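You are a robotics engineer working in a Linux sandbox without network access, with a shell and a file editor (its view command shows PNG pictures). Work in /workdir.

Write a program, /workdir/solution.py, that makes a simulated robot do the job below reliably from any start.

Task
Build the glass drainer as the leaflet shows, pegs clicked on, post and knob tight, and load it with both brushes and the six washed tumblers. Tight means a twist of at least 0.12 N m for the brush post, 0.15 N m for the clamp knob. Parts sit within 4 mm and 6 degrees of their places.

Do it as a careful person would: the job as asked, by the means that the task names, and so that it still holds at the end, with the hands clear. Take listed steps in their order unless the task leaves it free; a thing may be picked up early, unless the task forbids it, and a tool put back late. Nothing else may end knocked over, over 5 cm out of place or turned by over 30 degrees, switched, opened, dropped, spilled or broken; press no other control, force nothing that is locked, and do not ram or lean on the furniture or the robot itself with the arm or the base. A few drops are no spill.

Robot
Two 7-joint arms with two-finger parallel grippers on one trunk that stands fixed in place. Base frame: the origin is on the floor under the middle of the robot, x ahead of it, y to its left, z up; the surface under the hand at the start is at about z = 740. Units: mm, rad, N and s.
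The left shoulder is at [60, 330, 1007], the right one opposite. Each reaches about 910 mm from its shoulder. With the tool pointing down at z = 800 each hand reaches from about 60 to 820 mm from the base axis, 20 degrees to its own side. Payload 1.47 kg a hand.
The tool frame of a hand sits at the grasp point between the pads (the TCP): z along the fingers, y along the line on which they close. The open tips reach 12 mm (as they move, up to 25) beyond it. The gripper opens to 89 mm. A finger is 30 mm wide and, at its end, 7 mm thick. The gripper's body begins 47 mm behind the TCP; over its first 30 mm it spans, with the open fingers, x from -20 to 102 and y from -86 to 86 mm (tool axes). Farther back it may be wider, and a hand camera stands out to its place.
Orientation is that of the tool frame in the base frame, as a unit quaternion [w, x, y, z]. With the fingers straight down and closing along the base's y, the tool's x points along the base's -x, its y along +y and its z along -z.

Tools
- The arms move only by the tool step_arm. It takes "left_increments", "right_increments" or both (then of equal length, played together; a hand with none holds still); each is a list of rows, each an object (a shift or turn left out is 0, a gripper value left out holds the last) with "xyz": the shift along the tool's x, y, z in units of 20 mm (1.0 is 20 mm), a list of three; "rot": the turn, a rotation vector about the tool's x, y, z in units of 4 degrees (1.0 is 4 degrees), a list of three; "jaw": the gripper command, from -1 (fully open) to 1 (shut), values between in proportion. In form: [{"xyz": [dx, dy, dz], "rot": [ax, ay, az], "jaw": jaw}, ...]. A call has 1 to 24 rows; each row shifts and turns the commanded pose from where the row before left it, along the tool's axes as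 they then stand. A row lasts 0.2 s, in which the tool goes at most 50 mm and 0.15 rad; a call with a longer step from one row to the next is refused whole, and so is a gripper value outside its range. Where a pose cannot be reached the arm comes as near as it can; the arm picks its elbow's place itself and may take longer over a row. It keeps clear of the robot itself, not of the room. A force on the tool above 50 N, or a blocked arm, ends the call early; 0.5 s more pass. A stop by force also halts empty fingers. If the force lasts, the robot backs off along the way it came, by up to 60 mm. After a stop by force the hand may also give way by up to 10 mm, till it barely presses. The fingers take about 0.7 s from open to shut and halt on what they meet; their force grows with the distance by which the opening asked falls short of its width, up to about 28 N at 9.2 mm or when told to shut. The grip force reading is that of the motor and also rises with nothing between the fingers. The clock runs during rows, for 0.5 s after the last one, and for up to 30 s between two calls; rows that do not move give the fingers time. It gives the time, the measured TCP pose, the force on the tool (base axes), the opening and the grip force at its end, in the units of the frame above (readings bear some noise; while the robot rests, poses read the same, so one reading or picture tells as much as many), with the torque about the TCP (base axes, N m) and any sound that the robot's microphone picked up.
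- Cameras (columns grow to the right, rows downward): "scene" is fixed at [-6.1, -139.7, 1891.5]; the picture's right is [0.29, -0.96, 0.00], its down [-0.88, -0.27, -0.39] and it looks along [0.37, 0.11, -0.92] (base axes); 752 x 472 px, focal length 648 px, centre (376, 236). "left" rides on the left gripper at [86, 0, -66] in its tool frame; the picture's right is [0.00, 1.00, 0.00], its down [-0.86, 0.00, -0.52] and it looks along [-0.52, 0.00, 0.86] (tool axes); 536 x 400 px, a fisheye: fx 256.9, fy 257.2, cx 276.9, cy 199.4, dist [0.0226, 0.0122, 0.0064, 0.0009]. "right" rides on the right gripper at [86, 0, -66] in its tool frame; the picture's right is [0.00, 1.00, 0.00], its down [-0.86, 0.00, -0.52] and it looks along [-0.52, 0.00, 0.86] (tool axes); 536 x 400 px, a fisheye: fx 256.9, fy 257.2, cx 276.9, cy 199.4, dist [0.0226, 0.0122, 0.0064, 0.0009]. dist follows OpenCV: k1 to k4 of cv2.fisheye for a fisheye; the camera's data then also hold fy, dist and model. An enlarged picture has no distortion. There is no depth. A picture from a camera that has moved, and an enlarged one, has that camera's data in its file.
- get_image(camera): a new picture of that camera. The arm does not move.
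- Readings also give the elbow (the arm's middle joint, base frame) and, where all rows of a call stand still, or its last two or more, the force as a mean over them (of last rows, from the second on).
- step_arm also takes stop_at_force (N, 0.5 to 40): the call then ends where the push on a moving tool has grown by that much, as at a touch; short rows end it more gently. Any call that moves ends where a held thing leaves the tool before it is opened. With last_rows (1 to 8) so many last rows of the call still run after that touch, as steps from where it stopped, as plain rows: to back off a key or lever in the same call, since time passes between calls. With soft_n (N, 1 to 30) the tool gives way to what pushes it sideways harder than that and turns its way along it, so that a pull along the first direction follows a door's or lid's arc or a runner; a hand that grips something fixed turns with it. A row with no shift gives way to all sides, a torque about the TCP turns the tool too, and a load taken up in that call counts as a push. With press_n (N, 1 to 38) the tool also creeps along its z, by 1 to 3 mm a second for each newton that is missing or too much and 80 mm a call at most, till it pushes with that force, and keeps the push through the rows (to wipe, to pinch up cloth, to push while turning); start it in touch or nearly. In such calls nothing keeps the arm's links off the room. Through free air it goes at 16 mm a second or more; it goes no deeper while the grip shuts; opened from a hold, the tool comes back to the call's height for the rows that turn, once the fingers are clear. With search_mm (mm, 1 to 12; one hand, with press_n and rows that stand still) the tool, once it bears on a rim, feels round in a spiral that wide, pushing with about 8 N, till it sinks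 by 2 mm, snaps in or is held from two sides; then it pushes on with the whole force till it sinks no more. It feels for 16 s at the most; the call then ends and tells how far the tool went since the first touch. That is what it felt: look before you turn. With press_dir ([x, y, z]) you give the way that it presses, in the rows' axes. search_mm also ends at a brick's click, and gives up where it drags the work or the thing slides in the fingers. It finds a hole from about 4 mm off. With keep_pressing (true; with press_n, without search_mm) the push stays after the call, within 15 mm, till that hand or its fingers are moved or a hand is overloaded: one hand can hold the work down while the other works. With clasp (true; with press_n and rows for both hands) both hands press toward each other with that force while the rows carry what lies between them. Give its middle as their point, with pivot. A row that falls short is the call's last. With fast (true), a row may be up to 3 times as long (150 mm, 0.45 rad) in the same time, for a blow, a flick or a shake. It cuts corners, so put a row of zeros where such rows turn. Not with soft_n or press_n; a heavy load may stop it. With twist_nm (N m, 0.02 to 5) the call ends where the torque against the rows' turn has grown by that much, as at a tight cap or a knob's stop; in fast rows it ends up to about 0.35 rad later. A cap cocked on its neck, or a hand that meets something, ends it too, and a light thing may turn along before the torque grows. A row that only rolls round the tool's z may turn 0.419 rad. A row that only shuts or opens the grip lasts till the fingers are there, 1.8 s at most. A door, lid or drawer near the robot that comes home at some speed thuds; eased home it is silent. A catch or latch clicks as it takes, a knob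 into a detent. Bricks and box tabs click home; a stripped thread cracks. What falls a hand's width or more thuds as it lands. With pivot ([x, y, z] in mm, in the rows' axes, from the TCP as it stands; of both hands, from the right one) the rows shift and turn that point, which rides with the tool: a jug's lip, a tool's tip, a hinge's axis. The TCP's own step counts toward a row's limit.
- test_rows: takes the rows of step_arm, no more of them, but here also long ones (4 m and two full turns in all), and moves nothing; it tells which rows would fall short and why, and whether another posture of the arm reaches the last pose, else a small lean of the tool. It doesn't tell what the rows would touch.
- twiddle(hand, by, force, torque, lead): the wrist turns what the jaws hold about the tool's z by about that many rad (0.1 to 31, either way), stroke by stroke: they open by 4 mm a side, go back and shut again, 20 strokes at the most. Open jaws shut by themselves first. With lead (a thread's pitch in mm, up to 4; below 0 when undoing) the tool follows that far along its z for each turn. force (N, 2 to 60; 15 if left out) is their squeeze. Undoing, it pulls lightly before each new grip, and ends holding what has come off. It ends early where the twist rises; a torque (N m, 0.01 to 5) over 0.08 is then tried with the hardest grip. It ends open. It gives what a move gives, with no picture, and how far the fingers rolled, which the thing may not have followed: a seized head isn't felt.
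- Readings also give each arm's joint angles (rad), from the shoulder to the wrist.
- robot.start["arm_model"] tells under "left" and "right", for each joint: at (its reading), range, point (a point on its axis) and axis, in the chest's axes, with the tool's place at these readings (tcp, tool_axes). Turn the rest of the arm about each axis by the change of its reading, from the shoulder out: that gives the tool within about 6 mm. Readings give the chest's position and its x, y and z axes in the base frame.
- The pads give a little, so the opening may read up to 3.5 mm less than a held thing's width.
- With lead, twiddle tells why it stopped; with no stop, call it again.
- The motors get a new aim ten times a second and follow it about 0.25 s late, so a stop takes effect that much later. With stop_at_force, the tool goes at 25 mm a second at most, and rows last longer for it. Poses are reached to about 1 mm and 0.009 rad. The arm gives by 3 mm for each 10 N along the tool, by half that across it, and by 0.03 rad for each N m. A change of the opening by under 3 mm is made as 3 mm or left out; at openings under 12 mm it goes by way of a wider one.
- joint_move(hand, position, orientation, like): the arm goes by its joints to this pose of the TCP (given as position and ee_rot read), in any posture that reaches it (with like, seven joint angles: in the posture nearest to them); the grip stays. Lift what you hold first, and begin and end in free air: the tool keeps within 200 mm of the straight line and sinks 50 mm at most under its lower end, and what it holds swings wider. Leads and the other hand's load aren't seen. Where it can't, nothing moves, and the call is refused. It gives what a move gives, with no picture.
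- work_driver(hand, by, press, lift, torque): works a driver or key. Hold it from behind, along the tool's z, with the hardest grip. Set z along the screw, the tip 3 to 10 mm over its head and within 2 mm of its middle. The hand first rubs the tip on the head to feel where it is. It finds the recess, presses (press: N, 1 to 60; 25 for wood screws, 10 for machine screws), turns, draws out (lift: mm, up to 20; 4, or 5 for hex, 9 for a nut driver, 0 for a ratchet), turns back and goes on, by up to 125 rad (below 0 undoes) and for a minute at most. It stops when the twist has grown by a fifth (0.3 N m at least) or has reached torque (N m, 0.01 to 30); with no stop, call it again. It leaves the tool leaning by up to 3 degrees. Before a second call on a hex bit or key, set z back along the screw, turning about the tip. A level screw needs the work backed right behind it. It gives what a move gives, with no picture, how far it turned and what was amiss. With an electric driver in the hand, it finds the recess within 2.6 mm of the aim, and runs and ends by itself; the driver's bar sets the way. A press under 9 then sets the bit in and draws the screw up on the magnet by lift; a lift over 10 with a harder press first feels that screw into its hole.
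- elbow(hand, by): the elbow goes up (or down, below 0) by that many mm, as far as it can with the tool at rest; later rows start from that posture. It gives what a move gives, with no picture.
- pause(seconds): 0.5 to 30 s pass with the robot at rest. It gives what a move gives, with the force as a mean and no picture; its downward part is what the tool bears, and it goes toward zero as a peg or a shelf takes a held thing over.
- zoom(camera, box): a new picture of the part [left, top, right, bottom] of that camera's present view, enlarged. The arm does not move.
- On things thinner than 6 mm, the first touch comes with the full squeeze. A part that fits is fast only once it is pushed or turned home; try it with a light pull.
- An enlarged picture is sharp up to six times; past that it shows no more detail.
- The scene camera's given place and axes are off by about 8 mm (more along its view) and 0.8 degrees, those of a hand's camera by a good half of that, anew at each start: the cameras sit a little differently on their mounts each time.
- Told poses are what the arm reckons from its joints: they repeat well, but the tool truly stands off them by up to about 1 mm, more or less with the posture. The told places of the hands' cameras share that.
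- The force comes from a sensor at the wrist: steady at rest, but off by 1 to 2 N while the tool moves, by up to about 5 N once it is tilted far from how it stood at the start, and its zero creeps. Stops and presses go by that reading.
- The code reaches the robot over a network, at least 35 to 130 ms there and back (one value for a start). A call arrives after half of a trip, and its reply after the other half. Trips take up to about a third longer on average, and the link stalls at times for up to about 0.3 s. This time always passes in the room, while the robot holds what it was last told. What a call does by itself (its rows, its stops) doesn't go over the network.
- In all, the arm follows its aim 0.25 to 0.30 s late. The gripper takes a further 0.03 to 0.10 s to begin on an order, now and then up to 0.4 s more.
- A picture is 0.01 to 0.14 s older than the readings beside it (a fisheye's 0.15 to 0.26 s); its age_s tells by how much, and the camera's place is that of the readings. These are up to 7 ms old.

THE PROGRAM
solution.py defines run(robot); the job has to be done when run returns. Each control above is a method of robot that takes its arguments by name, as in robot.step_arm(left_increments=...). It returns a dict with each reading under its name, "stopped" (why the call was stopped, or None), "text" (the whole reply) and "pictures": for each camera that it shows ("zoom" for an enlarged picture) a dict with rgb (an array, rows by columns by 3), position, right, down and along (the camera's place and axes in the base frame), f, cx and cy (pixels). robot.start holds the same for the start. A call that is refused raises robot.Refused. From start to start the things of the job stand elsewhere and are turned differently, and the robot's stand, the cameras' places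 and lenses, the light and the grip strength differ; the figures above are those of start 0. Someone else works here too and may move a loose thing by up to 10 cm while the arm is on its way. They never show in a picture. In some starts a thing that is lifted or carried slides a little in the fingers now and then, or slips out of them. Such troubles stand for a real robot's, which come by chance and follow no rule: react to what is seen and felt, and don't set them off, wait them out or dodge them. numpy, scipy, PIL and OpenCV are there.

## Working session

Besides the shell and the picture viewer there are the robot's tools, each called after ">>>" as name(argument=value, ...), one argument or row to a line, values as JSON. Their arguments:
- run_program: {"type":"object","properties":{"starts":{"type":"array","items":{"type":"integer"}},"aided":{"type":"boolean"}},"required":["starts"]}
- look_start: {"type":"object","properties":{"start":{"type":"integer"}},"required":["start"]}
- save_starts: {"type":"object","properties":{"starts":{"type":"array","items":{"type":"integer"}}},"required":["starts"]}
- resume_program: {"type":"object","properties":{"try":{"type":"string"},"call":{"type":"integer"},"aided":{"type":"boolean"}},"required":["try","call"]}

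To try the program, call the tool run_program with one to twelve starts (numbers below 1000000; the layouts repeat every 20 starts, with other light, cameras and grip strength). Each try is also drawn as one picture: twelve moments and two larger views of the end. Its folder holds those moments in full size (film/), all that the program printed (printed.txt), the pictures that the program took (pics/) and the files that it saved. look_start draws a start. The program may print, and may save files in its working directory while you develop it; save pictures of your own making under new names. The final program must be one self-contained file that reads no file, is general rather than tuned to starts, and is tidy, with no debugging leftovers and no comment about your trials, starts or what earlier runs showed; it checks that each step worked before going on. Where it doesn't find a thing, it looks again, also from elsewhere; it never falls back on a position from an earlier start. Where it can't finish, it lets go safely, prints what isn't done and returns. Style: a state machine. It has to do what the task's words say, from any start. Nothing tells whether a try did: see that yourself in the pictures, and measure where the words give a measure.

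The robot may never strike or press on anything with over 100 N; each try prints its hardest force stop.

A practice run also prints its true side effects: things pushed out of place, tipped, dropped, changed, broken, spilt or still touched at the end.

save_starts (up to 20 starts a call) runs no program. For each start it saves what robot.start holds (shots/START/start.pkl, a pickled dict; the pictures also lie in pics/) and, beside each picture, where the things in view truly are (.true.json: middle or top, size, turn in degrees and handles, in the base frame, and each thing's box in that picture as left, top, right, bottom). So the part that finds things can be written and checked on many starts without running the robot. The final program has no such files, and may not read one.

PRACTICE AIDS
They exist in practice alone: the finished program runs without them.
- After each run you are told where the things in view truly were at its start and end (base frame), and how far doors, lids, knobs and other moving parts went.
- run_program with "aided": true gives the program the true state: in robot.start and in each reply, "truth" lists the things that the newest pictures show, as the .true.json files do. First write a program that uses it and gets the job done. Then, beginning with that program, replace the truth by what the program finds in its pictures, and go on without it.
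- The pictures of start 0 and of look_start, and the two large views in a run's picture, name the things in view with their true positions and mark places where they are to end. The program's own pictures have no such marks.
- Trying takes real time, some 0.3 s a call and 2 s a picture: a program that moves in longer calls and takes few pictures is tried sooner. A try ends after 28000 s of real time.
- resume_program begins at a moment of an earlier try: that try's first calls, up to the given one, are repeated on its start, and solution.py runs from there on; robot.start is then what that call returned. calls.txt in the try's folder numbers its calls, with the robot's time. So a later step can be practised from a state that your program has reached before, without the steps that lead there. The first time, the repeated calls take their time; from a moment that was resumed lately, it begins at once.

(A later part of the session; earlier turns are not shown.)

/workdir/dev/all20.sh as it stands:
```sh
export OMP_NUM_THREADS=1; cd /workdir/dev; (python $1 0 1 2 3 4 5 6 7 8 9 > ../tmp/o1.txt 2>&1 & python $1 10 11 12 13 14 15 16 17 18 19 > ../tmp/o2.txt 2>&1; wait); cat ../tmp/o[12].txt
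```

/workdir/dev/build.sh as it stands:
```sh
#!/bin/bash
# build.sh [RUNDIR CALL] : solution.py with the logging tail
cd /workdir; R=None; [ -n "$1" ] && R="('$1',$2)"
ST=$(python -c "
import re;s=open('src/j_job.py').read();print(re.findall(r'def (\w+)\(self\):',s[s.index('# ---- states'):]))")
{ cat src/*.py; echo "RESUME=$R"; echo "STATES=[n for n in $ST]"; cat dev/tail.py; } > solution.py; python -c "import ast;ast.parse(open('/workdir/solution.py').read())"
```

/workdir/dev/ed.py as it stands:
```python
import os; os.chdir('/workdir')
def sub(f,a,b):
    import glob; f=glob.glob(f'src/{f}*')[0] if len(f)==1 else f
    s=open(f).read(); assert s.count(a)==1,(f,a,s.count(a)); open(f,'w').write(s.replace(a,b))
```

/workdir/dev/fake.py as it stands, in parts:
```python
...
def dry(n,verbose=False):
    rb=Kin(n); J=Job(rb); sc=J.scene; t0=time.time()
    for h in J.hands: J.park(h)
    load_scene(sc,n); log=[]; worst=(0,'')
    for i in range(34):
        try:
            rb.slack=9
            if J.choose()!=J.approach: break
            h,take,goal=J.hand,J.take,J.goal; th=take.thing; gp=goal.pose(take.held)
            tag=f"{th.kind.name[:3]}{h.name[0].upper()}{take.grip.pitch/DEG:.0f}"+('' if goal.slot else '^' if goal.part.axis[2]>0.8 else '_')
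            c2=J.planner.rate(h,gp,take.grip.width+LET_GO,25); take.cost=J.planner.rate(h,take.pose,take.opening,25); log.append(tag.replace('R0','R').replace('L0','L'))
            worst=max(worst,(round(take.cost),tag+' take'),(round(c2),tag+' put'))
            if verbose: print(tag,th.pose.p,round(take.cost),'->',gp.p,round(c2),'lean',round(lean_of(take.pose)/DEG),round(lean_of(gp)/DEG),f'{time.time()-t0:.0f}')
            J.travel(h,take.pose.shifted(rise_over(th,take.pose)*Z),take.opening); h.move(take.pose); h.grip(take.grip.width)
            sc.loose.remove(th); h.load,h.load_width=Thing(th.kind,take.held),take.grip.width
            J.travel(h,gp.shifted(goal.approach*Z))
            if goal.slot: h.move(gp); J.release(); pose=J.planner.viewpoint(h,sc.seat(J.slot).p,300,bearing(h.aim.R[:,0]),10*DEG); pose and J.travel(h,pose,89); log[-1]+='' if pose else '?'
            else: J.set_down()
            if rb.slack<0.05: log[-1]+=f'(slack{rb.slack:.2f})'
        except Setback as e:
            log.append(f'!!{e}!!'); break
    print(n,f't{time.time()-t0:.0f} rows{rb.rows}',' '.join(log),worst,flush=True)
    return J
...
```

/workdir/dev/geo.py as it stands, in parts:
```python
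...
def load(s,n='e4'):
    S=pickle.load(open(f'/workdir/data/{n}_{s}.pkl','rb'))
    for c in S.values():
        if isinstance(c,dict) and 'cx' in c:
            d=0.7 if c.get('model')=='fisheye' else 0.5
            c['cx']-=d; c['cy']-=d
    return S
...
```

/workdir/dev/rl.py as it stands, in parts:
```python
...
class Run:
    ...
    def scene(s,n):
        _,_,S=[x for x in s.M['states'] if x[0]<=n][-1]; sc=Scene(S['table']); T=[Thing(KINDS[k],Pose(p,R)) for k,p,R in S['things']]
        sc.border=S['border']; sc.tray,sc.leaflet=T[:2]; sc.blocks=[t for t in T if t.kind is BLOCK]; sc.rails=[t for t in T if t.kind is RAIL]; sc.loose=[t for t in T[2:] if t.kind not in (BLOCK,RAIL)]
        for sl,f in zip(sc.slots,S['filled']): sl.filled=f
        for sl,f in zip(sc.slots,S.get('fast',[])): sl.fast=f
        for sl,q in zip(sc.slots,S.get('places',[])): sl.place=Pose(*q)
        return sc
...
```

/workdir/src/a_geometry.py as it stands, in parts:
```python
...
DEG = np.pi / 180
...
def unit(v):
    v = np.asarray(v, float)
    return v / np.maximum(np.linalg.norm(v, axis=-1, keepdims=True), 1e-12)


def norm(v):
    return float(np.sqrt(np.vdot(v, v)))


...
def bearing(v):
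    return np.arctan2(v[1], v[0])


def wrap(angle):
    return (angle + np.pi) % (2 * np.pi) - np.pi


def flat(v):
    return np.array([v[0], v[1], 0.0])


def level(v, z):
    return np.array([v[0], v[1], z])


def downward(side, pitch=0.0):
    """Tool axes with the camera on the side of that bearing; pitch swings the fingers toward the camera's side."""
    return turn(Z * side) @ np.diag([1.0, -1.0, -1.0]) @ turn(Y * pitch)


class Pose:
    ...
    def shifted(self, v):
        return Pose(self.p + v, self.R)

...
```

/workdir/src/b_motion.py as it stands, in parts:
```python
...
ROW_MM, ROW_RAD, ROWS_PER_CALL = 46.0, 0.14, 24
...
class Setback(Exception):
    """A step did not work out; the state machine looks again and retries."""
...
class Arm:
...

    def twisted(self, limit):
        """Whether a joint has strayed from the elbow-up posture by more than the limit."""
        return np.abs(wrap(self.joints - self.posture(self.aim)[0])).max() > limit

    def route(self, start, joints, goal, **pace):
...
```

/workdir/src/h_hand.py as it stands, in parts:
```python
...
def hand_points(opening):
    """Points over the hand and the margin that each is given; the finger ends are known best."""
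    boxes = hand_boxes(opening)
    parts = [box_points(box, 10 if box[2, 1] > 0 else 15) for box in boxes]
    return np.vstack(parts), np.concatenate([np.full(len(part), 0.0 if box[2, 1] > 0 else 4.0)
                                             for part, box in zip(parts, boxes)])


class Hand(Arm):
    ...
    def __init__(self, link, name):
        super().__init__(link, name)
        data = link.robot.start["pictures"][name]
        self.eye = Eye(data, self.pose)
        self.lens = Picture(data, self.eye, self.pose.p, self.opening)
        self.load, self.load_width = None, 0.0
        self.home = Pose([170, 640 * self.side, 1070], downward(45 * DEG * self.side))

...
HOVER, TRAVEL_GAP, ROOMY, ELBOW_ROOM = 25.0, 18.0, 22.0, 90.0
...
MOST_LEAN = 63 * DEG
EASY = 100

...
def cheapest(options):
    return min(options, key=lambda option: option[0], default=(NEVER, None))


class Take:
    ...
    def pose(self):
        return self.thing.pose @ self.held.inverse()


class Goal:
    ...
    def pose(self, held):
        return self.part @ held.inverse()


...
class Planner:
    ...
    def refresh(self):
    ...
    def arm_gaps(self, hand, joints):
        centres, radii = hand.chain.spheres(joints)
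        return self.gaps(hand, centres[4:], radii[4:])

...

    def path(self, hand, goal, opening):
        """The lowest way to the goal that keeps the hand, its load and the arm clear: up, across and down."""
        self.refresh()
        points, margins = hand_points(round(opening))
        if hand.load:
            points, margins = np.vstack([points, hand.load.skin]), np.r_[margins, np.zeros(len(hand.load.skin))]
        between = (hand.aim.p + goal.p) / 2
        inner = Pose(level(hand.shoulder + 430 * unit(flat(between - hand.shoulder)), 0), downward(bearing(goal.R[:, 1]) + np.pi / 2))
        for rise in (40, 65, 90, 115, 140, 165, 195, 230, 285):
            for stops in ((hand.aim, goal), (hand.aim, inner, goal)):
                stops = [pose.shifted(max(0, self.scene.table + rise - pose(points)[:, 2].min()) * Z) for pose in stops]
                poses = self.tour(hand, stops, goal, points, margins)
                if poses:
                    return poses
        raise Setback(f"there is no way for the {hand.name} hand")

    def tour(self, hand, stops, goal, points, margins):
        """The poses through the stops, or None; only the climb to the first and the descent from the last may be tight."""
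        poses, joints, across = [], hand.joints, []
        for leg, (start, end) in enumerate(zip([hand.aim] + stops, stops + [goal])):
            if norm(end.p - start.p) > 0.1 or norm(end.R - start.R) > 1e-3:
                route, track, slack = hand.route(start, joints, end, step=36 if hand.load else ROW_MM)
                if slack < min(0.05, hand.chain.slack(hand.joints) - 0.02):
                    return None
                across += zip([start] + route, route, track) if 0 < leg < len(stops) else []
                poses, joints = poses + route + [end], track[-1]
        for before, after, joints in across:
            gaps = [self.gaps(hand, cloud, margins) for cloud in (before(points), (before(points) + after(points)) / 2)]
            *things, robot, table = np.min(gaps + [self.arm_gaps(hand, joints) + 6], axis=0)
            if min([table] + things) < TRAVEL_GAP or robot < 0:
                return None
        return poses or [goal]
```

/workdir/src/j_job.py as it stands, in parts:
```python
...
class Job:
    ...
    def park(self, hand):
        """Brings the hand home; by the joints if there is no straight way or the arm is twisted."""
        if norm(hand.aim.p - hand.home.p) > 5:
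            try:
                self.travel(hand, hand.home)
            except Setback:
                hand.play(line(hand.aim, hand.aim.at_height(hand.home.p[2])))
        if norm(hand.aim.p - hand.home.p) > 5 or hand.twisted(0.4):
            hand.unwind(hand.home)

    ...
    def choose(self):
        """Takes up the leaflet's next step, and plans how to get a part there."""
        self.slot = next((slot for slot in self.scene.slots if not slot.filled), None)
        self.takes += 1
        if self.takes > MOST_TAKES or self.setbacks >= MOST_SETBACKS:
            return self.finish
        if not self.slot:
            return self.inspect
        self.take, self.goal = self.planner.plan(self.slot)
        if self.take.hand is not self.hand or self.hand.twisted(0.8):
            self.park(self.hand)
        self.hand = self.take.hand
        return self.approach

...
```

>>> run_program(
  starts=[9],
)

```text
start 9: the program ran to its end; ended at 113 s after 30 calls; force stops 0; side effects: none; picture: runs/025_start9/film.png
truly, at the start (base frame, mm): 
truly, at the end (base frame, mm): 
2  1.2  0.6  1.8 -2.3] slack 0.05 err 2 rows 41 t 9.8 False
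[ 170. -640. 1070.] pred [-2.8 -1.2  0.8  2.1  0.8  1.9 -1.3] real [-2.7 -1.1  0.8  2.1  0.7  1.8 -1.2] nom [-1.2 -0.5  0.   2.2  0.   1.4 -0.4] slack 0.17 err 5 rows 24 t 6.3 False
  unwound [-1.2 -0.5 -0.   2.2 -0.   1.4 -0.4] t 2.5
[ 300. -300.  900.] pred [-0.3 -0.8  0.4  2.9  0.3  1.1 -1.2] real [-0.3 -0.8  0.4  2.9  0.3  1.1 -1.2] nom [ 0.1 -0.8  0.   2.9  0.   1.  -0.9] slack 0.29 err 1 rows 15 t 3.9 False
[ 600. -100.  900.] pred [-0.2  0.6  0.8  1.6 -0.5  1.1  0.7] real [-0.2  0.6  0.8  1.6 -0.4  1.1  0.7] nom [0.4 0.5 0.  1.6 0.  1.1 0.4] slack 0.33 err 1 rows 10 t 2.8 False
[ 380. -100.  960.] pred [-0.3 -0.5  0.9  2.4  0.4  1.   0.3] real [-0.2 -0.5  0.8  2.4  0.3  0.9  0.4] nom [ 0.7 -0.3  0.   2.4 -0.1  0.9  0.7] slack 0.72 err 1 rows 7 t 2.3 False
[ 530. -577.  900.] pred [-0.4  0.5 -0.5  1.8  1.   1.5 -2.3] real [-0.4  0.5 -0.4  1.8  1.   1.4 -2.3] nom [-1.   0.5  0.2  1.8  0.8  1.3 -2.2] slack 0.49 err 1 rows 13 t 3.6 False
[ 330. -720. 1040.] pred [-0.1 -0.  -0.8  1.9 -0.   1.3 -0.2] real [-0.2 -0.  -0.8  1.8 -0.   1.3 -0.2] nom [-1.  -0.   0.   1.9  0.   1.3 -0.2] slack 0.78 err 1 rows 17 t 4.3 False
  unwound [-0.6 -0.  -0.4  1.8 -0.   1.3 -0.2] t 1.7
[ 772. -253.  900.] pred [0.1 0.6 0.  1.5 0.2 0.5 2.7] real [ 0.1  0.6 -0.   1.5  0.3  0.5  2.7] nom [0.  0.6 0.1 1.5 0.2 0.5 2.8] slack 0.34 err 1 rows 17 t 4.2 False
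[ 330. -720. 1040.] pred [-0.6 -0.  -0.3  1.9 -0.   1.3 -0.2] real [-0.6 -0.  -0.4  1.8 -0.   1.3 -0.2] nom [-1.  -0.   0.   1.9  0.   1.3 -0.2] slack 0.43 err 1 rows 17 t 4.3 False
[ 702. -131.  900.] pred [ 0.2  0.6  0.2  1.6 -0.4  0.8 -2.3] real [ 0.1  0.6  0.2  1.6 -0.5  0.8 -2.3] nom [ 0.4  0.5 -0.1  1.6 -0.2  0.7 -2.5] slack 0.73 err 0 rows 29 t 7.3 False
[ 330. -720. 1040.] pred [-0.6 -0.  -0.3  1.9 -0.   1.3 -0.2] real [-0.6 -0.  -0.3  1.9 -0.   1.3 -0.2] nom [-1.  -0.   0.   1.9  0.   1.3 -0.2] slack 0.79 err 0 rows 29 t 7.4 False
[300. 200. 900.] pred [ 0.5  0.6  0.9  1.6 -0.5  1.1  0.4] real [ 0.5  0.6  0.8  1.6 -0.5  1.1  0.4] nom [1.1 0.4 0.  1.7 0.  1.  0.1] slack 0.51 err 0 rows 23 t 5.4 False
[ 300. -350.  900.] pred [-0.4 -0.8  0.3  2.9  0.3  1.1  0.7] real [-0.3 -0.8  0.3  2.9  0.2  1.1  0.8] nom [-0.1 -0.8  0.   2.9  0.   1.   1. ] slack 0.28 err 1 rows 17 t 4.3 False
[ 650. -450.  900.] pred [-0.5  0.5  0.3  1.6 -0.2  1.1  1. ] real [-0.4  0.5  0.3  1.6 -0.2  1.1  1. ] nom [-0.2  0.5  0.   1.6  0.   1.1  0.8] slack 0.33 err 1 rows 10 t 2.9 False
```

```bash
cd /workdir; head -9 runs/025_start9/printed.txt | cut -c1-220
```

```text
[ 170. -640. 1070.] pred [-0.8 -0.5 -0.3  2.2 -0.2  1.4 -0.3] real [-0.8 -0.6 -0.3  2.2 -0.2  1.4 -0.3] nom [-1.2 -0.5  0.   2.2  0.   1.4 -0.4] slack 0.48 err 1 rows 19 t 4.7 False
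  unwound [-1.2 -0.5 -0.   2.2 -0.   1.4 -0.4] t 1.3
[ 772. -253.  900.] pred [-0.4  0.7  0.6  1.5 -0.5  0.6  3.1] real [-0.3  0.7  0.5  1.5 -0.3  0.5  3. ] nom [0.  0.6 0.1 1.5 0.2 0.5 2.8] slack -0.09 err 0 rows 18 t 4.5 False
[ 621. -394.  900.] pred [-1.1  1.5  1.6  1.2 -0.6  1.7 -1.5] real [-1.1  1.5  1.6  1.3 -0.5  1.6 -1.6] nom [-0.6  0.8  0.3  1.2  0.6  1.6 -2.2] slack 0.11 err 0 rows 34 t 8.3 False
[ 170. -640. 1070.] pred [-3.1  0.9  2.3  2.2 -0.6  1.7  0.2] real [-2.8  1.2  2.3  2.1 -0.8  1.9  0.4] nom [-1.2 -0.5  0.   2.2  0.   1.4 -0.4] slack -0.01 err 1 rows 22 t 5.2 False
  unwound [-1.2 -0.5 -0.   2.2 -0.   1.4 -0.4] t 4.1
[ 702. -131.  900.] pred [-1.9 -1.1  1.8  1.5  1.1  1.1  3.1] real [-1.9 -1.4  1.4  1.5  1.5  1.4  3.1] nom [ 0.4  0.5 -0.1  1.6 -0.2  0.7 -2.5] slack -0.08 err 2 rows 21 t 5.0 False
[ 590. -288.  900.] pred [-2.9 -1.1  2.2  1.1  1.4  2.3 -2.6] real [-2.9 -1.1  2.2  1.1  1.4  2.3 -2.6] nom [-0.4  0.9  0.2  1.2  0.6  1.8 -2.3] slack 0.05 err 2 rows 41 t 9.8 False
[ 170. -640. 1070.] pred [-2.8 -1.2  0.8  2.1  0.8  1.9 -1.3] real [-2.7 -1.1  0.8  2.1  0.7  1.8 -1.2] nom [-1.2 -0.5  0.   2.2  0.   1.4 -0.4] slack 0.17 err 5 rows 24 t 6.3 False
```

```bash
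cd /workdir/dev; python - <<'EOF'
from ed import sub
sub('h','''Pose([170, 640 * self.side, 1070], downward(45 * DEG * self.side))''','''Pose([490, 670 * self.side, 1040], downward(40 * DEG * self.side))''')
s=open('src/h_hand.py').read(); i=s.index('    def path(self')
open('src/h_hand.py','w').write(s[:i]+'''    def path(self, hand, goal, opening):
        """A low way to the goal (up, across and down) that keeps hand, load and arm clear and, if it can, the arm untwisted."""
        self.refresh()
        points, margins = hand_points(round(opening))
        if hand.load:
            points, margins = np.vstack([points, hand.load.skin]), np.r_[margins, np.zeros(len(hand.load.skin))]
        beacons = ((hand.aim.p + goal.p) / 2, goal), (hand.aim.p, hand.aim), (goal.p, goal)
        detours = [[Pose(level(hand.shoulder + radius * unit(flat(beacon - hand.shoulder)), self.scene.table),
                         downward(bearing(like.R[:, 1]) + np.pi / 2))] for beacon, like in beacons for radius in (560, 430)]
        ways = []
        for detour in [[]] + detours:
            tours = (self.tour(hand, [self.lifted(hand, pose, points, rise) for pose in (hand.aim, *detour, goal)],
                               goal, points, margins) for rise in (40, 65, 90, 115, 140, 165, 195, 230, 285))
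            ways += islice(filter(None, tours), 1)
            if ways and ways[-1][0] < MOST_TWIST:
                break
        if not ways:
            raise Setback(f"there is no way for the {hand.name} hand")
        return cheapest(ways)[1]

    def lifted(self, hand, pose, points, rise):
        """The pose with these points that high over the table, or as high as the arm reaches."""
        lifts = np.arange(self.scene.table + rise - pose(points)[:, 2].min(), 0, -20)
        return next((high for high in (pose.shifted(lift * Z) for lift in lifts) if hand.posture(high)[1] > 0.15), pose)

    def tour(self, hand, stops, goal, points, margins):
        """The arm's twist at the end and the poses through the stops; only the climb and the descent may be tight."""
        poses, joints, across = [], hand.joints, []
        for leg, (start, end) in enumerate(zip([hand.aim] + stops, stops + [goal])):
            if norm(end.p - start.p) > 0.1 or norm(end.R - start.R) > 1e-3:
                route, track, slack = hand.route(start, joints, end, step=36 if hand.load else ROW_MM)
                if slack < min(0.05, hand.chain.slack(hand.joints) - 0.02):
                    return None
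                across += zip([start] + route, route, track) if 0 < leg < len(stops) else []
                poses, joints = poses + route + [end], track[-1]
        for before, after, posture in across:
            gaps = [self.gaps(hand, cloud, margins) for cloud in (before(points), (before(points) + after(points)) / 2)]
            *things, robot, table = np.min(gaps + [self.arm_gaps(hand, posture) + 6], axis=0)
            if min([table] + things) < TRAVEL_GAP or robot < 0:
                return None
        return hand.twist(joints, goal), poses or [goal]
''')
sub('b','''    def twisted(self, limit):
        """Whether a joint has strayed from the elbow-up posture by more than the limit."""
        return np.abs(wrap(self.joints - self.posture(self.aim)[0])).max() > limit
''','''    def twist(self, joints, pose):
        """How far (rad) a joint has strayed from the elbow-up posture."""
        return np.abs(wrap(joints - self.posture(pose)[0])).max()
''')
sub('j','hand.twisted(0.4)','hand.twist(hand.joints, hand.aim) > 0.4')
sub('j','self.hand.twisted(0.8)','self.hand.twist(self.hand.joints, self.hand.aim) > 0.9')
sub('h','EASY = 100','EASY, MOST_TWIST = 100, 1.3')
sub('dev/fake.py',"            if rb.slack<0.05","            tw=h.twist(h.joints,h.aim); log[-1]+=f'(tw{tw:.1f})' if tw>1.3 else ''\n            if rb.slack<0.05")
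EOF
cd /workdir; time bash dev/all20.sh fake.py > tmp/fake20.txt; cut -c1-300 tmp/fake20.txt
```

```text
0 t26 rows1868 pegR78^ pegR pegL78^ pegL pegR78^ pegR pegR78^ pegR pegR78^ pegR pegL105_ pegL78^ pegL(tw1.3) cupR cupR posR plaR knoR bruL bruR-15 greL greL greL cleL cleL cleL (106, 'pegL105_ take')
1 t20 rows1686 pegR85^ pegR pegR78^ pegR pegR78^ pegR pegR78^ pegR pegR78^ pegR pegL-105_ pegL85^ pegL cupR cupR-15 posR plaR knoR bruR bruR-15 greL greL greL cleL cleL cleL15 (81, 'plaR0 take')
2 t25 rows2056 pegR78^ pegR pegR78^ pegR pegR85^ pegR pegR-105_ pegR85^ pegR pegR-105_ pegR78^ pegR pegR120_ pegR78^ pegR cupR cupR posR plaL-36 knoR bruR bruL greL greL greL cleL cleL cleL (101, 'pegR78^ take')
3 t21 rows1702 pegR85^ pegL pegR78^ pegR pegR85^ pegR pegR78^ pegR pegR78^ pegR pegR120_ pegR85^ pegR cupR cupR posR plaR24 knoR bruR bruR greL greL greL15 cleL cleL cleL15 (96, 'pegR78^ take')
4 t23 rows1696 pegL85^ pegL pegR78^ pegR pegR78^ pegR pegR-120_ pegR78^ pegR pegL105_ pegL78^ pegL pegR120_ pegR78^ pegR cupR cupR posR plaR12 knoR bruR-15 bruR greL greL greL cleL cleL cleL15 (90, 'plaR12 take')
5 t25 rows1719 pegR85^ pegL pegR78^ pegR pegR85^ pegR pegR120_ pegR78^ pegR pegR-105_ pegR78^ pegR pegR120_ pegR78^ pegR cupR cupR15 posR plaR knoR bruR bruR greL greL greL15 cleL cleL cleL15 (123, 'pegR85^ take')
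6 t37 rows1985 pegR78^ pegR pegR78^ pegR pegR78^ pegR pegR78^ pegR pegL-120_ pegL78^ pegL pegL120_ pegL85^ pegL cupL cupR posR plaR knoL bruL bruR-15 greR greL greL cleL cleL cleL-15 (92, 'pegL120_ take')
7 t30 rows1679 pegR78^ pegR12 pegR78^ pegR pegR78^ pegR pegR85^(slack0.04) pegR(tw1.4) pegR120_ pegR78^ pegR pegR105_ pegR78^ pegR cupR cupR posR plaR knoR bruR bruR greL greL greL cleL cleL cleL15 (133, 'pegR85^ take')
8 t33 rows1879 pegL78^ pegL pegR85^ pegR12 pegR85^ pegR pegL78^ pegL pegR-105_ pegR78^ pegR pegR95_ pegR85^ pegR cupL15 cupR posR plaL knoL bruR bruR greL greL greL15 cleL cleL cleL15 (82, 'pegL78^ take')
9 t35 rows1890 pegL78^ pegL pegR78^ pegR pegR78^ pegR pegR-120_ pegR78^ pegR pegR-120_ pegR78^ pegR pegR120_ pegR78^ pegR cupR cupR-15 posR plaL-24 knoR bruR bruR greL greL greL cleL cleL cleL15 (96, 'pegR78^ take')
10 t21 rows1799 pegR78^ pegL pegR85^ pegR pegR85^ pegR pegR78^ pegR pegR78^ pegR pegL120_ pegL78^ pegL cupR cupR posR plaL36 knoL bruR bruR greL greL greL cleL cleL cleL15 (98, 'pegR78^ take')
11 t24 rows1831 pegR78^ pegL pegR78^ pegL pegR78^ pegR pegR78^ pegL pegR-120_ pegR78^ pegR pegR105_ pegR85^ pegR cupL cupR posR plaL-24 knoL bruR bruR greL greL greL cleL cleL cleL (108, 'pegR78^ take')
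12 t23 rows1900 pegR78^ pegR pegR85^ pegR pegR85^ pegR pegR85^ pegR pegR120_ pegR78^ pegR pegR-120_ pegR78^ pegR cupR cupR posR plaR knoL bruL bruR greL greL greL cleL cleL cleL (115, 'pegR85^ take')
13 t19 rows1733 pegR78^ pegR pegR78^ pegR pegR78^ pegR pegR78^ pegR pegR78^ pegR pegR120_ pegR85^ pegR cupR cupR posR plaL-24 knoR bruR bruR greL greL greL15 cleL cleL cleL15 (90, 'pegR120_ take')
14 t26 rows1815 pegR78^ pegR pegR85^ pegR pegR85^ pegR pegR85^ pegR pegR-120_ pegR78^ pegR pegR120_ pegR78^ pegR cupL cupL posR plaR12 knoR bruR bruL greL greL greL cleL cleL cleL(tw1.3) (113, 'pegR85^ take')
15 t43 rows2107 pegR85^ pegR pegR78^ pegR pegR-120_ pegR78^ pegR pegR-120_ pegR78^(tw1.6) pegR pegR120_ pegR78^ pegR pegR154_ pegR85^ pegR12 cupR15 cupR30 posR^ posL plaL knoL bruL15 bruR15 greL15 greL greL cleL30 cleL15 cleL (128, 'pegR154_ take')
16 t33 rows1825 pegR85^ pegR pegR85^ pegR pegR78^ pegR pegR78^ pegR pegR78^ pegR pegR-120_ pegR78^ pegR cupR cupR posR greL^ greL^ plaR knoR bruR bruR-15 greL greL greL cleL cleL cleL15 (111, 'pegR85^ take')
17 t34 rows1893 pegR78^ pegR pegR78^ pegR pegR-120_ pegR78^ pegR pegR105_ pegR78^ pegR pegR-120_ pegR78^ pegR(tw2.0) pegL105_ pegL85^ pegL cupR cupL posR plaR knoR bruR bruR-15 greL greL greL cleL cleL cleL15 (121, 'pegL105_ take')
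18 t37 rows1918 pegR85^ pegR pegR78^ pegR pegR105_ pegR85^ pegR pegR120_ pegR78^ pegR pegR-120_ pegR78^ pegL pegL105_ pegL85^ pegL cupL-15 cupL-15 posL plaL-36 knoL bruL bruR greL greL greL cleL cleL cleL (72, 'pegL105_ take')
19 t36 rows1940 pegR85^ pegL pegR85^ pegL pegR85^ pegR12 pegR78^ pegL pegR-105_ pegR78^ pegL pegR135_ pegR78^ pegR cupR cupL15 posR plaL knoL bruR bruR15 greL greL greL cleL cleL cleL15 (93, 'pegR78^ take')
real	4m55.828s
user	9m21.213s
sys	0m0.502s
```

```bash
cd /workdir; bash dev/build.sh
```

```text
(no output)
```

>>> run_program(
  starts=[42,55,56],
)

```text
start 42: the program ran to its end; ended at 1365 s after 645 calls; force stops 1, the hardest at 50 N; side effects: none; picture: runs/026_start42/film.png
truly, at the start (base frame, mm): 
truly, at the end (base frame, mm): drainer base middle [481.0, 36.0, 751.0], turned -87.0 degrees; washed tumbler middle [526.0, -1.0, 793.0], turned 7.0 degrees; washed tumbler middle [522.0, 82.0, 793.0], turned -98.0 degrees; washed tumbler middle [519.0, 163.0, 793.0], turned -112.0 degrees; washed tumbler middle [436.0, 77.0, 793.0], turned -84.0 degrees; washed tumbler middle [440.0, -6.0, 793.0], turned 22.0 degrees; washed tumbler middle [434.0, 159.0, 793.0], turned -100.0 degrees; brush arm middle [488.0, -89.0, 861.0], turned -87.0 degrees; drip cup middle [541.0, -86.0, 763.0], turned 114.0 degrees; glass brush middle [541.0, -87.0, 842.0], turned -31.0 degrees; drip cup middle [432.0, -92.0, 763.0], turned -18.0 degrees; glass brush middle [434.0, -90.0, 842.0], turned -27.0 degrees; draining peg middle [440.0, -5.0, 781.0], turned -10.0 degrees; brush post middle [487.0, -89.0, 814.0], turned -72.0 degrees; clamp knob middle [487.0, -89.0, 875.0], turned -96.0 degrees; arm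 rest middle [335.0, 376.0, 746.0], turned -77.0 degrees
#80 setback in carry: the right arm did not get there: stopped in row 12 (right hand): the held thing left the tool; the commanded pose is now the measured one
#118 looking for the peg again
#392 post tightened to 0.25 N m
#483 knob tightened to 0.23 N m
#488 the plate's holes are 0.4 mm off their places
#645 done
calls 645 sim 1365 real 2599

start 55: the program ran to its end; ended at 708 s after 380 calls; force stops 0; side effects: none; picture: runs/026_start55/film.png
truly, at the start (base frame, mm): 
truly, at the end (base frame, mm): 
#92 setback in carry: the right arm did not get there: stopped in row 23 (right hand): the held thing left the tool; the commanded pose is now the measured one
#157 setback in insert: the peg did not go in
#222 looking for the peg again
#320 missed the peg
#322 looking for the peg again
#325 setback in choose: no peg is to be had
#344 setback in choose: no peg is to be had
#361 setback in choose: no peg is to be had
#380 setback in choose: no peg is to be had
#380 not done: 1 x peg, 2 x cup, 1 x post, 1 x plate, 1 x knob, 2 x brush, 3 x green tumbler, 3 x clear tumbler
calls 380 sim 708 real 1117

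start 56: the program ran to its end; ended at 1392 s after 707 calls; force stops 0; side effects: none; picture: runs/026_start56/film.png
truly, at the start (base frame, mm): 
truly, at the end (base frame, mm): drainer base middle [496.0, -54.0, 751.0], turned -92.0 degrees; washed tumbler middle [540.0, -11.0, 793.0], turned -122.0 degrees; washed tumbler middle [537.0, -95.0, 793.0], turned -118.0 degrees; washed tumbler middle [543.0, 71.0, 793.0], turned -80.0 degrees; washed tumbler middle [451.0, -91.0, 793.0], turned -93.0 degrees; washed tumbler middle [454.0, -9.0, 793.0], turned -56.0 degrees; washed tumbler middle [456.0, 73.0, 793.0], turned -35.0 degrees; brush arm middle [493.0, -178.0, 861.0], turned -91.0 degrees; drip cup middle [439.0, -177.0, 763.0], turned -110.0 degrees; glass brush middle [441.0, -177.0, 842.0], turned -105.0 degrees; drip cup middle [547.0, -179.0, 763.0], turned -146.0 degrees; glass brush middle [549.0, -178.0, 842.0], turned 85.0 degrees; draining peg middle [452.0, -92.0, 781.0], turned -69.0 degrees; brush post middle [493.0, -179.0, 814.0], turned -60.0 degrees; clamp knob middle [493.0, -179.0, 875.0], turned 60.0 degrees; parts block middle [380.0, -360.0, 760.0], turned -90.0 degrees
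#319 post tightened to 0.25 N m
#408 setback in insert: the knob did not go in
#441 setback in insert: the knob did not go in
#504 knob tightened to 0.22 N m
#509 the plate's holes are 1.0 mm off their places
#576 setback in carry: the left arm did not get there: stopped in row 7 (left hand): the held thing left the tool; the commanded pose is now the measured one
#707 done
calls 707 sim 1392 real 2642
```

```bash
cd /workdir; cat dev/lg.py; for s in 42 55 56; do echo "--- $s"; grep -E "gap|>>|!!" runs/026_start$s/log.txt | sed -E 's/ +/ /g; s/5N before//; s/ gap //' | cut -c1-90 | tr '\n' ';' | cut -c1-3000; echo; done
```

```text
import sys,re,glob
d=sorted(glob.glob('/workdir/runs/'+sys.argv[1]+'*'))[-1]; a,b=int(sys.argv[2]),int(sys.argv[3]); pat=sys.argv[4] if len(sys.argv)>4 else '.'; n=0
for l in open(d+'/log.txt'):
    m=re.search(r'#(\d+)',l); n=int(m[1]) if m else n
    l=re.sub(r'stopped in row (\d+) \(\w+ hand\): the force on the tool changed.*',r'STOP\1',l); l=l.replace('stopped in row ','STOP'); l=re.sub(r"\{'stop_at_force': ([\d.]+)\}",'guard',l); l=re.sub(r' +',' ',l).replace('[ ','[').replace(' ]',']').rstrip()
    if a<=n<=b and re.search(pat,l): print(l[:int(sys.argv[5]) if len(sys.argv)>5 else 230])
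--- 42
peg  9.2 after 8.7 off [ 0.6 -0.1];peg 30N before 8.7 after -2.6 off [1.6 0.1];!! setback the right arm did not get there: stopped in row 12 (right hand): the held thing;>> setback in carry: the right arm did not get there: stopped in row 12 (right hand): the ;>> looking for the peg again;peg  10.0 after 8.6 off [0.1 0. ];peg 30N before 8.6 after -2.7 off [0.3 1.1];peg  9.4 after 8.5 off [0.1 0.1];peg 30N before 8.5 after -1.7 off [0.6 0.7];peg  8.6 after 8.1 off [0.3 0.2];peg 30N before 8.1 after -3.5 off [1.3 0.3];peg  9.8 after 7.7 off [-0.1 0.1];peg 30N before 7.7 after -2.1 off [1.1 1. ];peg  9.1 after 7.9 off [ 0.2 -0. ];peg 30N before 7.9 after -3.0 off [1.3 0.5];cup  1.6 after 1.6 off [0.3 0.2];cup  1.5 after 1.4 off [-0.2 -0.6];post  9.0 after 9.0 off [ 0.5 -0.2];>> post tightened to 0.25 N m;plate  1.8 after 1.7 off [-0.2 0.2];knob  10.1 after 10.1 off [ 0.4 -0.5];>> knob tightened to 0.23 N m;>> the plate's holes are 0.4 mm off their places;brush  1.9 after 1.8 off [0.8 1.2];brush  3.7 after 3.6 off [ 0.4 -0.7];green tumbler  1.1 after 1.0 off [0.8 0.7];green tumbler  2.3 after 2.3 off [-0.1 1.2];green tumbler  1.5 after 1.4 off [1.1 0.5];clear tumbler  1.5 after 1.4 off [1.3 0.2];clear tumbler  1.0 after 1.0 off [ 0. -0.];clear tumbler  1.3 after 0.5 off [ 0.1 -0.8];>> done;

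--- 55
peg  9.5 after 7.9 off [-0.1 0.2];peg 30N before 7.9 after -0.0 off [-0.1 0. ];!! setback the right arm did not get there: stopped in row 23 (right hand): the held thing;>> setback in carry: the right arm did not get there: stopped in row 23 (right hand): the ;peg  35.4 after 34.8 off [-0.6 4.4];!! setback the peg did not go in;>> setback in insert: the peg did not go in;peg  16.6 after 12.5 off [-0.7 -0. ];peg  13.5 after 9.3 off [2.5 0.4];peg 30N before 9.3 after -0.6 off [0.8 0.4];peg  10.4 after 8.7 off [ 0.2 -0.6];peg 30N before 8.7 after 0.7 off [ 0.4 -0.7];>> looking for the peg again;peg  9.1 after 8.0 off [ 0.4 -0.2];peg 30N before 8.0 after -3.5 off [ 1.8 -0.3];peg  9.0 after 8.0 off [ 0.2 -0.1];peg 30N before 8.0 after 0.0 off [0.4 0.1];>> missed the peg;>> looking for the peg again;!! setback no peg is to be had;>> setback in choose: no peg is to be had;!! setback no peg is to be had;>> setback in choose: no peg is to be had;!! setback no peg is to be had;>> setback in choose: no peg is to be had;!! setback no peg is to be had;>> setback in choose: no peg is to be had;>> not done: 1 x peg, 2 x cup, 1 x post, 1 x plate, 1 x knob, 2 x brush, 3 x green tumbler;

--- 56
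peg  9.3 after 8.3 off [0.6 0. ];peg 30N before 8.3 after 0.1 off [0.9 0.5];peg  10.4 after 8.8 off [0.4 0.3];peg 30N before 8.8 after -2.6 off [0.4 1.3];peg  9.8 after 8.8 off [0.4 0.5];peg 30N before 8.8 after -2.3 off [0.6 1.5];peg  7.6 after 8.2 off [0. 0.2];peg 30N before 8.2 after -0.2 off [0.3 0.9];peg  9.6 after 8.6 off [0. 0.2];peg 30N before 8.6 after 0.1 off [0.2 0.5];peg  9.4 after 8.6 off [ 0.4 -0. ];peg 30N before 8.6 after -3.2 off [1.7 0.8];cup  1.9 after 1.8 off [0.3 0.5];cup  1.9 after 1.8 off [0.2 0.1];post  5.8 after 5.8 off [-0.1 -0.2];>> post tightened to 0.25 N m;plate  2.0 after 1.9 off [1.1 0.2];knob  10.6 after 10.6 off [ 1.1 -0.4];knob  10.4 after 10.4 off [1.2 0. ];knob  14.0 after 13.8 off [-1.3 1.3];knob  12.6 after 10.4 off [0.7 0.3];knob  10.3 after 10.3 off [ 0.3 -0.2];knob  13.4 after 12.9 off [-2. 0.6];knob  14.1 after 14.0 off [ 1.3 -0.8];!! setback the knob did not go in;>> setback in insert: the knob did not go in;knob  10.3 after 10.3 off [ 0.2 -0.3];knob  13.0 after 12.7 off [1.9 0.3];knob  10.2 after 10.3 off [-1.6 0. ];knob  13.8 after 13.7 off [1.2 2.5];knob  13.0 after 10.3 off [-1.5 -1.2];knob  12.6 after 10.3 off [-1.5 -0.2];knob  13.7 after 13.6 off [ 1.6 -0.8];!! setback the knob did not go in;>> setback in insert: the knob did not go in;knob  10.1 after 10.1 off [ 0.5 -0.3];>> knob tightened to 0.22 N m;>> the plate's holes are 1.0 mm off their places;brush  2.5 after 2.4 off [1.2 0.1];brush  3.0 after 2.7 off [2. 1.];green tumbler  1.0 after 1.0 off [1.3 0. ];!! setback the left arm did not get there: stopped in row 7 (left hand): the held thing le;>> setback in carry: the left arm did not get there: stopped in row 7 (left hand): the hel;green tumbler  0.8 after 0.9 off [0.3 0.3];green tumbler  0.5 after 0.5 off [-0.6 -0.1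];clear tumbler  1.2 after 1.2 off [-0.4 0.7];clear tumbler  1.1 after 1.0 off [-0.3 0.6];clear tumbler  0.9 after 0.9 off [-0.6 0. ];>> done;
```

View /workdir/runs/026_start42/film.png

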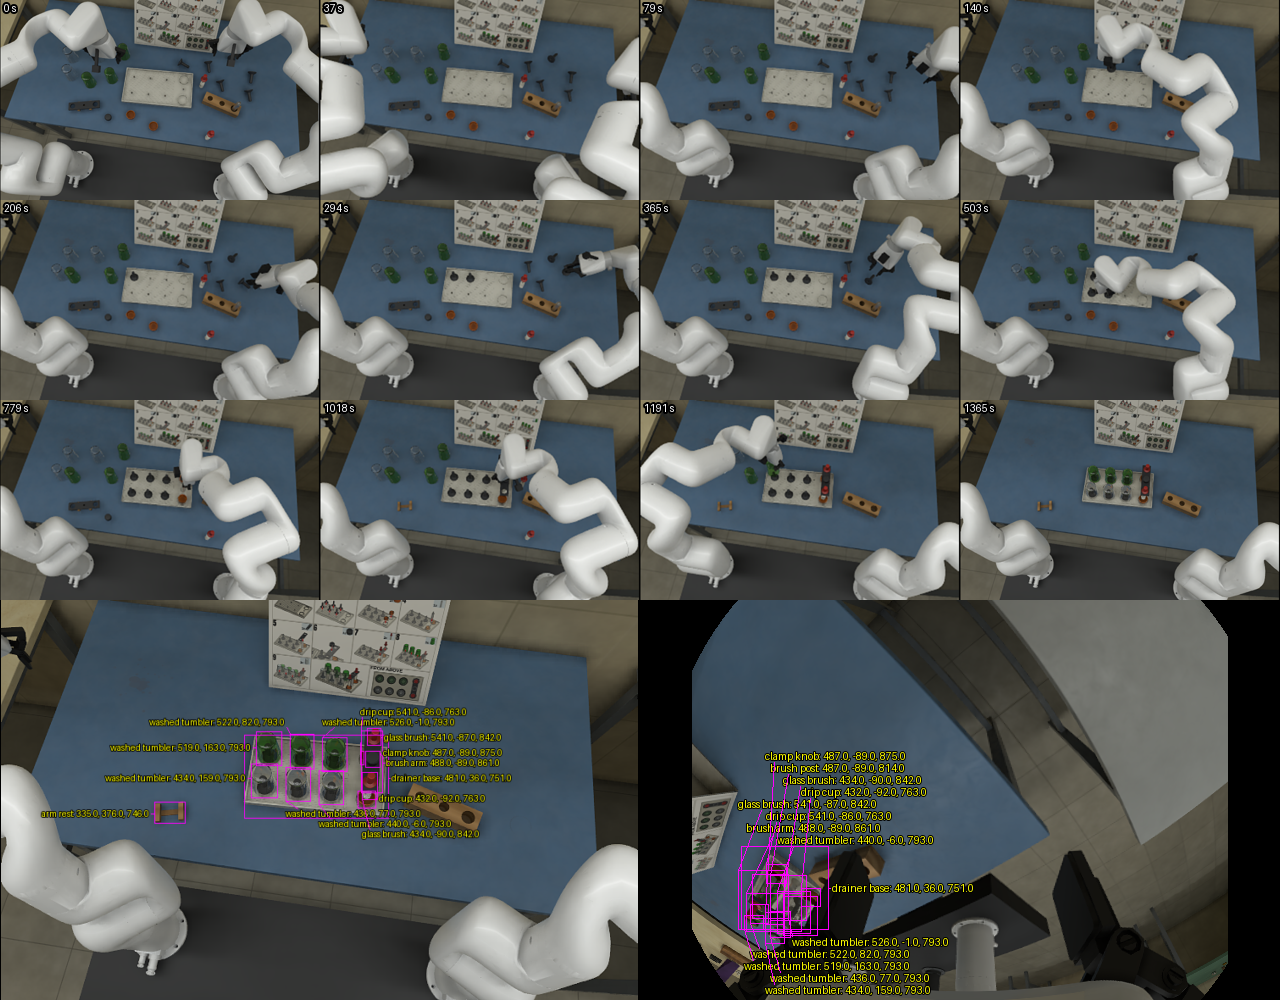

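```bash
cd /workdir; grep -n "force" runs/026_start42/calls.txt | grep -vi "stop_at_force" | head -5 | cut -c1-250; grep -nE "F \[.*[2-9][0-9]\.[0-9]" runs/026_start42/log.txt | grep -v press_n | cut -c1-200 | head; python dev/lg.py 026_start42 70 125 . 170
```

```text
 #70 t151 8 R {'press_n': 30} [520.7 164.4 789.7] w 13.5 F [0.1 -0.5 1.1] STOP8 heard: snap | stops so far: 1, the hardest at 50 N
 gap peg 30N before 8.7 after -2.6 off [1.6 0.1]
== release #70 t151 real221 peg
 #71 t152 1 R [520.6 164.3 789.2] w 27.7 F [0.4 0. 0.] stops so far: 1, the hardest at 50 N
 #72 t154 5 R [520.6 164.7 858.4] w 27.7 F [0.4 0. -0.2] stops so far: 1, the hardest at 50 N
== choose #72 t154 real224 peg
 plan right pitch 78 [629.5 -421.7 760.9] -> [619.3 -459.2 747.9] table
== approach #72 t154 real225 peg
 #73 t160 24 R [571.7 -281.9 933.3] w 35.6 F [0.5 0. -0.2] stops so far: 1, the hardest at 50 N
 #74 t164 14 R [587.3 -420.9 834.5] w 35.6 F [0.3 -0.1 -0.1] stops so far: 1, the hardest at 50 N
 fit 5 peg pic17 e10 sup 0.99 tool-d [-0.5 -1.9 0.2] mid [-0.5 -1.7 0.2] rot [0.2 0. 0.3] at [629.9 -423.6 760.9]
== pick #76 t165 real237 peg
 #77 t166 1 R [588.2 -422. 821.4] w 35.6 F [0.2 0.1 -0.3] stops so far: 1, the hardest at 50 N
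 #78 t169 11 R guard [588.8 -421.8 771.8] w 35.6 F [0.2 -0.2 -0.1] stops so far: 1, the hardest at 50 N
 #79 t170 1 R [588.7 -421.9 771.7] w 13.9 F [0.4 -0.3 0.] stops so far: 1, the hardest at 50 N
== carry #79 t170 real243 peg
 #80 t173 24 R [594.4 -430.9 814.6] w 0.0 F [0. -0.2 0.] STOP12 stops so far: 1, the hardest at 50 N
!! setback the right arm did not get there: STOP12 (right hand): the held thing left the tool; the commanded pose is now the measured one
>> setback in carry: the right arm did not get there: STOP12 (right hand): the held thing left the tool; the commanded pose is now the measured one
== recover #80 t173 real248 peg
 #81 t174 1 R [594.4 -430.6 814.5] w 28.1 F [0.1 -0.1 0.] stops so far: 1, the hardest at 50 N
== survey #81 t174 real249 peg
 #82 t178 16 R [489.5 -669.9 1040.2] w 28.1 F [0.1 0.4 -0.3] stops so far: 1, the hardest at 50 N
 #83 t181 11 L [349.6 317.4 1081.5] w 88.8 F [-0.5 0.1 0.1] stops so far: 1, the hardest at 50 N
 #87 t184 6 L [480.2 247. 1079.6] w 88.8 F [-1. 0.7 -0.5] stops so far: 1, the hardest at 50 N
 #91 t188 8 L [700.7 407.1 1069.5] w 88.8 F [-0.7 0.3 -0.6] stops so far: 1, the hardest at 50 N
 #95 t192 10 L [430.1 527.3 1061.] w 88.8 F [-0.3 0.7 -0.2] stops so far: 1, the hardest at 50 N
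 #99 t196 8 L [489.6 669.9 1040.] w 88.8 F [-1. 0.2 0.2] stops so far: 1, the hardest at 50 N
 fit 6 tray pic18 e3 sup 0.87 tool-d [0.9 -0.6 -0.4] mid [0.9 -0.6 -0.4] rot [0. 0. -0.2] at [481.8 37.8 740.4]
 found pos(416,-333,746):1.00/0.56 kno(295,251,740):0.87/1.00 peg_(657,-197,761):0.75/0.93 bru(524,-175,740):0.79/0.87 bru(267,-224,740):0.71/0.94 peg_(690,-313,761):0.72
== choose #99 t196 real294 peg
 plan right pitch 78 [573.9 -367.8 760.9] -> [620.7 -389.2 747.9] table
== approach #99 t196 real295 peg
 #100 t206 14 R [554.5 -404.3 834.5] w 35.6 F [-0.1 -0.6 0.1] stops so far: 1, the hardest at 50 N
 fit 7 peg pic26 e10 sup 0.81 tool-d [2.2 0.1 -1.2] mid [2.2 0.4 -1.2] rot [0.3 -0. 0.5] at [572.7 -370. 760.9]
== pick #102 t208 real307 peg
 #103 t209 1 R [552.6 -407. 822.5] w 35.6 F [-0.2 -0.1 0.4] stops so far: 1, the hardest at 50 N
 #104 t212 11 R guard [552.9 -407. 772.] w 35.6 F [-0.3 0. -0.1] stops so far: 1, the hardest at 50 N
 #105 t213 1 R [552.9 -407. 772.] w 13.9 F [-0.3 0.1 0.1] stops so far: 1, the hardest at 50 N
== carry #105 t213 real312 peg
 #106 t218 24 R [599.8 -399.1 824.9] w 13.5 F [0. 0.1 0.2] stops so far: 1, the hardest at 50 N
 #107 t221 13 R [621.6 -395. 816.1] w 13.5 F [-0.2 0.5 0.4] stops so far: 1, the hardest at 50 N
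 fit 8 peg pic27 e3 sup 1.00 tool-d [-0.5 -0.5 1.6] mid [-0.8 -0.4 0.1] rot [0.1 3.1 -0.] at [620.7 -388.8 771.7]
== set_down #109 t222 real331 peg
 #110 t223 1 R [621.6 -394.3 803.3] w 13.5 F [-0.2 0.1 0.3] stops so far: 1, the hardest at 50 N
 #111 t225 4 R guard [621.5 -393.7 793.1] w 13.5 F [0. 0.7 0.9] STOP4 stops so far: 1, the hardest at 50 N
 #112 t226 1 R [621.5 -393.6 793.] w 35.6 F [-0.1 0.4 0.4] stops so far: 1, the hardest at 50 N
 #113 t228 5 R [621.4 -393.5 849.3] w 35.6 F [-0.2 0.4 0.3] stops so far: 1, the hardest at 50 N
== choose #113 t228 real339 peg
 #114 t233 22 R [490.9 -670.7 1039.8] w 35.6 F [-0.2 0.4 -0.2] stops so far: 1, the hardest at 50 N
 #115 t235 joint_move R [489.9 -670.5 1040.2] w 35.6 F [-0.3 0.4 -0.3] stops so far: 1, the hardest at 50 N
 plan right pitch 0 [620.9 -389.7 740.] -> [522.7 83. 751.2] slot
== approach #115 t235 real348 peg
 #116 t238 11 R [620.6 -389.5 847.] w 35.6 F [-0.2 0.6 -0.2] stops so far: 1, the hardest at 50 N
 fit 9 peg pic28 e10 sup 0.02 tool-d [1. 3.8 0.] mid [1. 3.8 0.] rot [-0. 0. 0.] at [621.5 -393.6 740.]
== relocate #118 t239 real355 peg
>> looking for the peg again
 #119 t241 6 R [616.2 -389.2 980.6] w 88.8 F [-0.2 0. 0.1] stops so far: 1, the hardest at 50 N
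== choose #121 t242 real361 peg
 plan right pitch 0 [667. -466.7 740.] -> [522.7 83. 751.2] slot
== approach #121 t242 real361 peg
 #122 t245 7 R [666.7 -466.9 846.5] w 36.0 F [-0.4 0.4 0.] stops so far: 1, the hardest at 50 N
 fit 10 peg pic30 e10 sup 1.00 tool-d [-0.4 0.3 0.] mid [-0.4 0.3 0.] rot [0. 0. -0.] at [666.5 -466.9 740.]
== pick #124 t247 real367 peg
 #125 t248 1 R [666.8 -466.6 834.2] w 36.0 F [0. 0.2 -0.2] stops so far: 1, the hardest at 50 N
```

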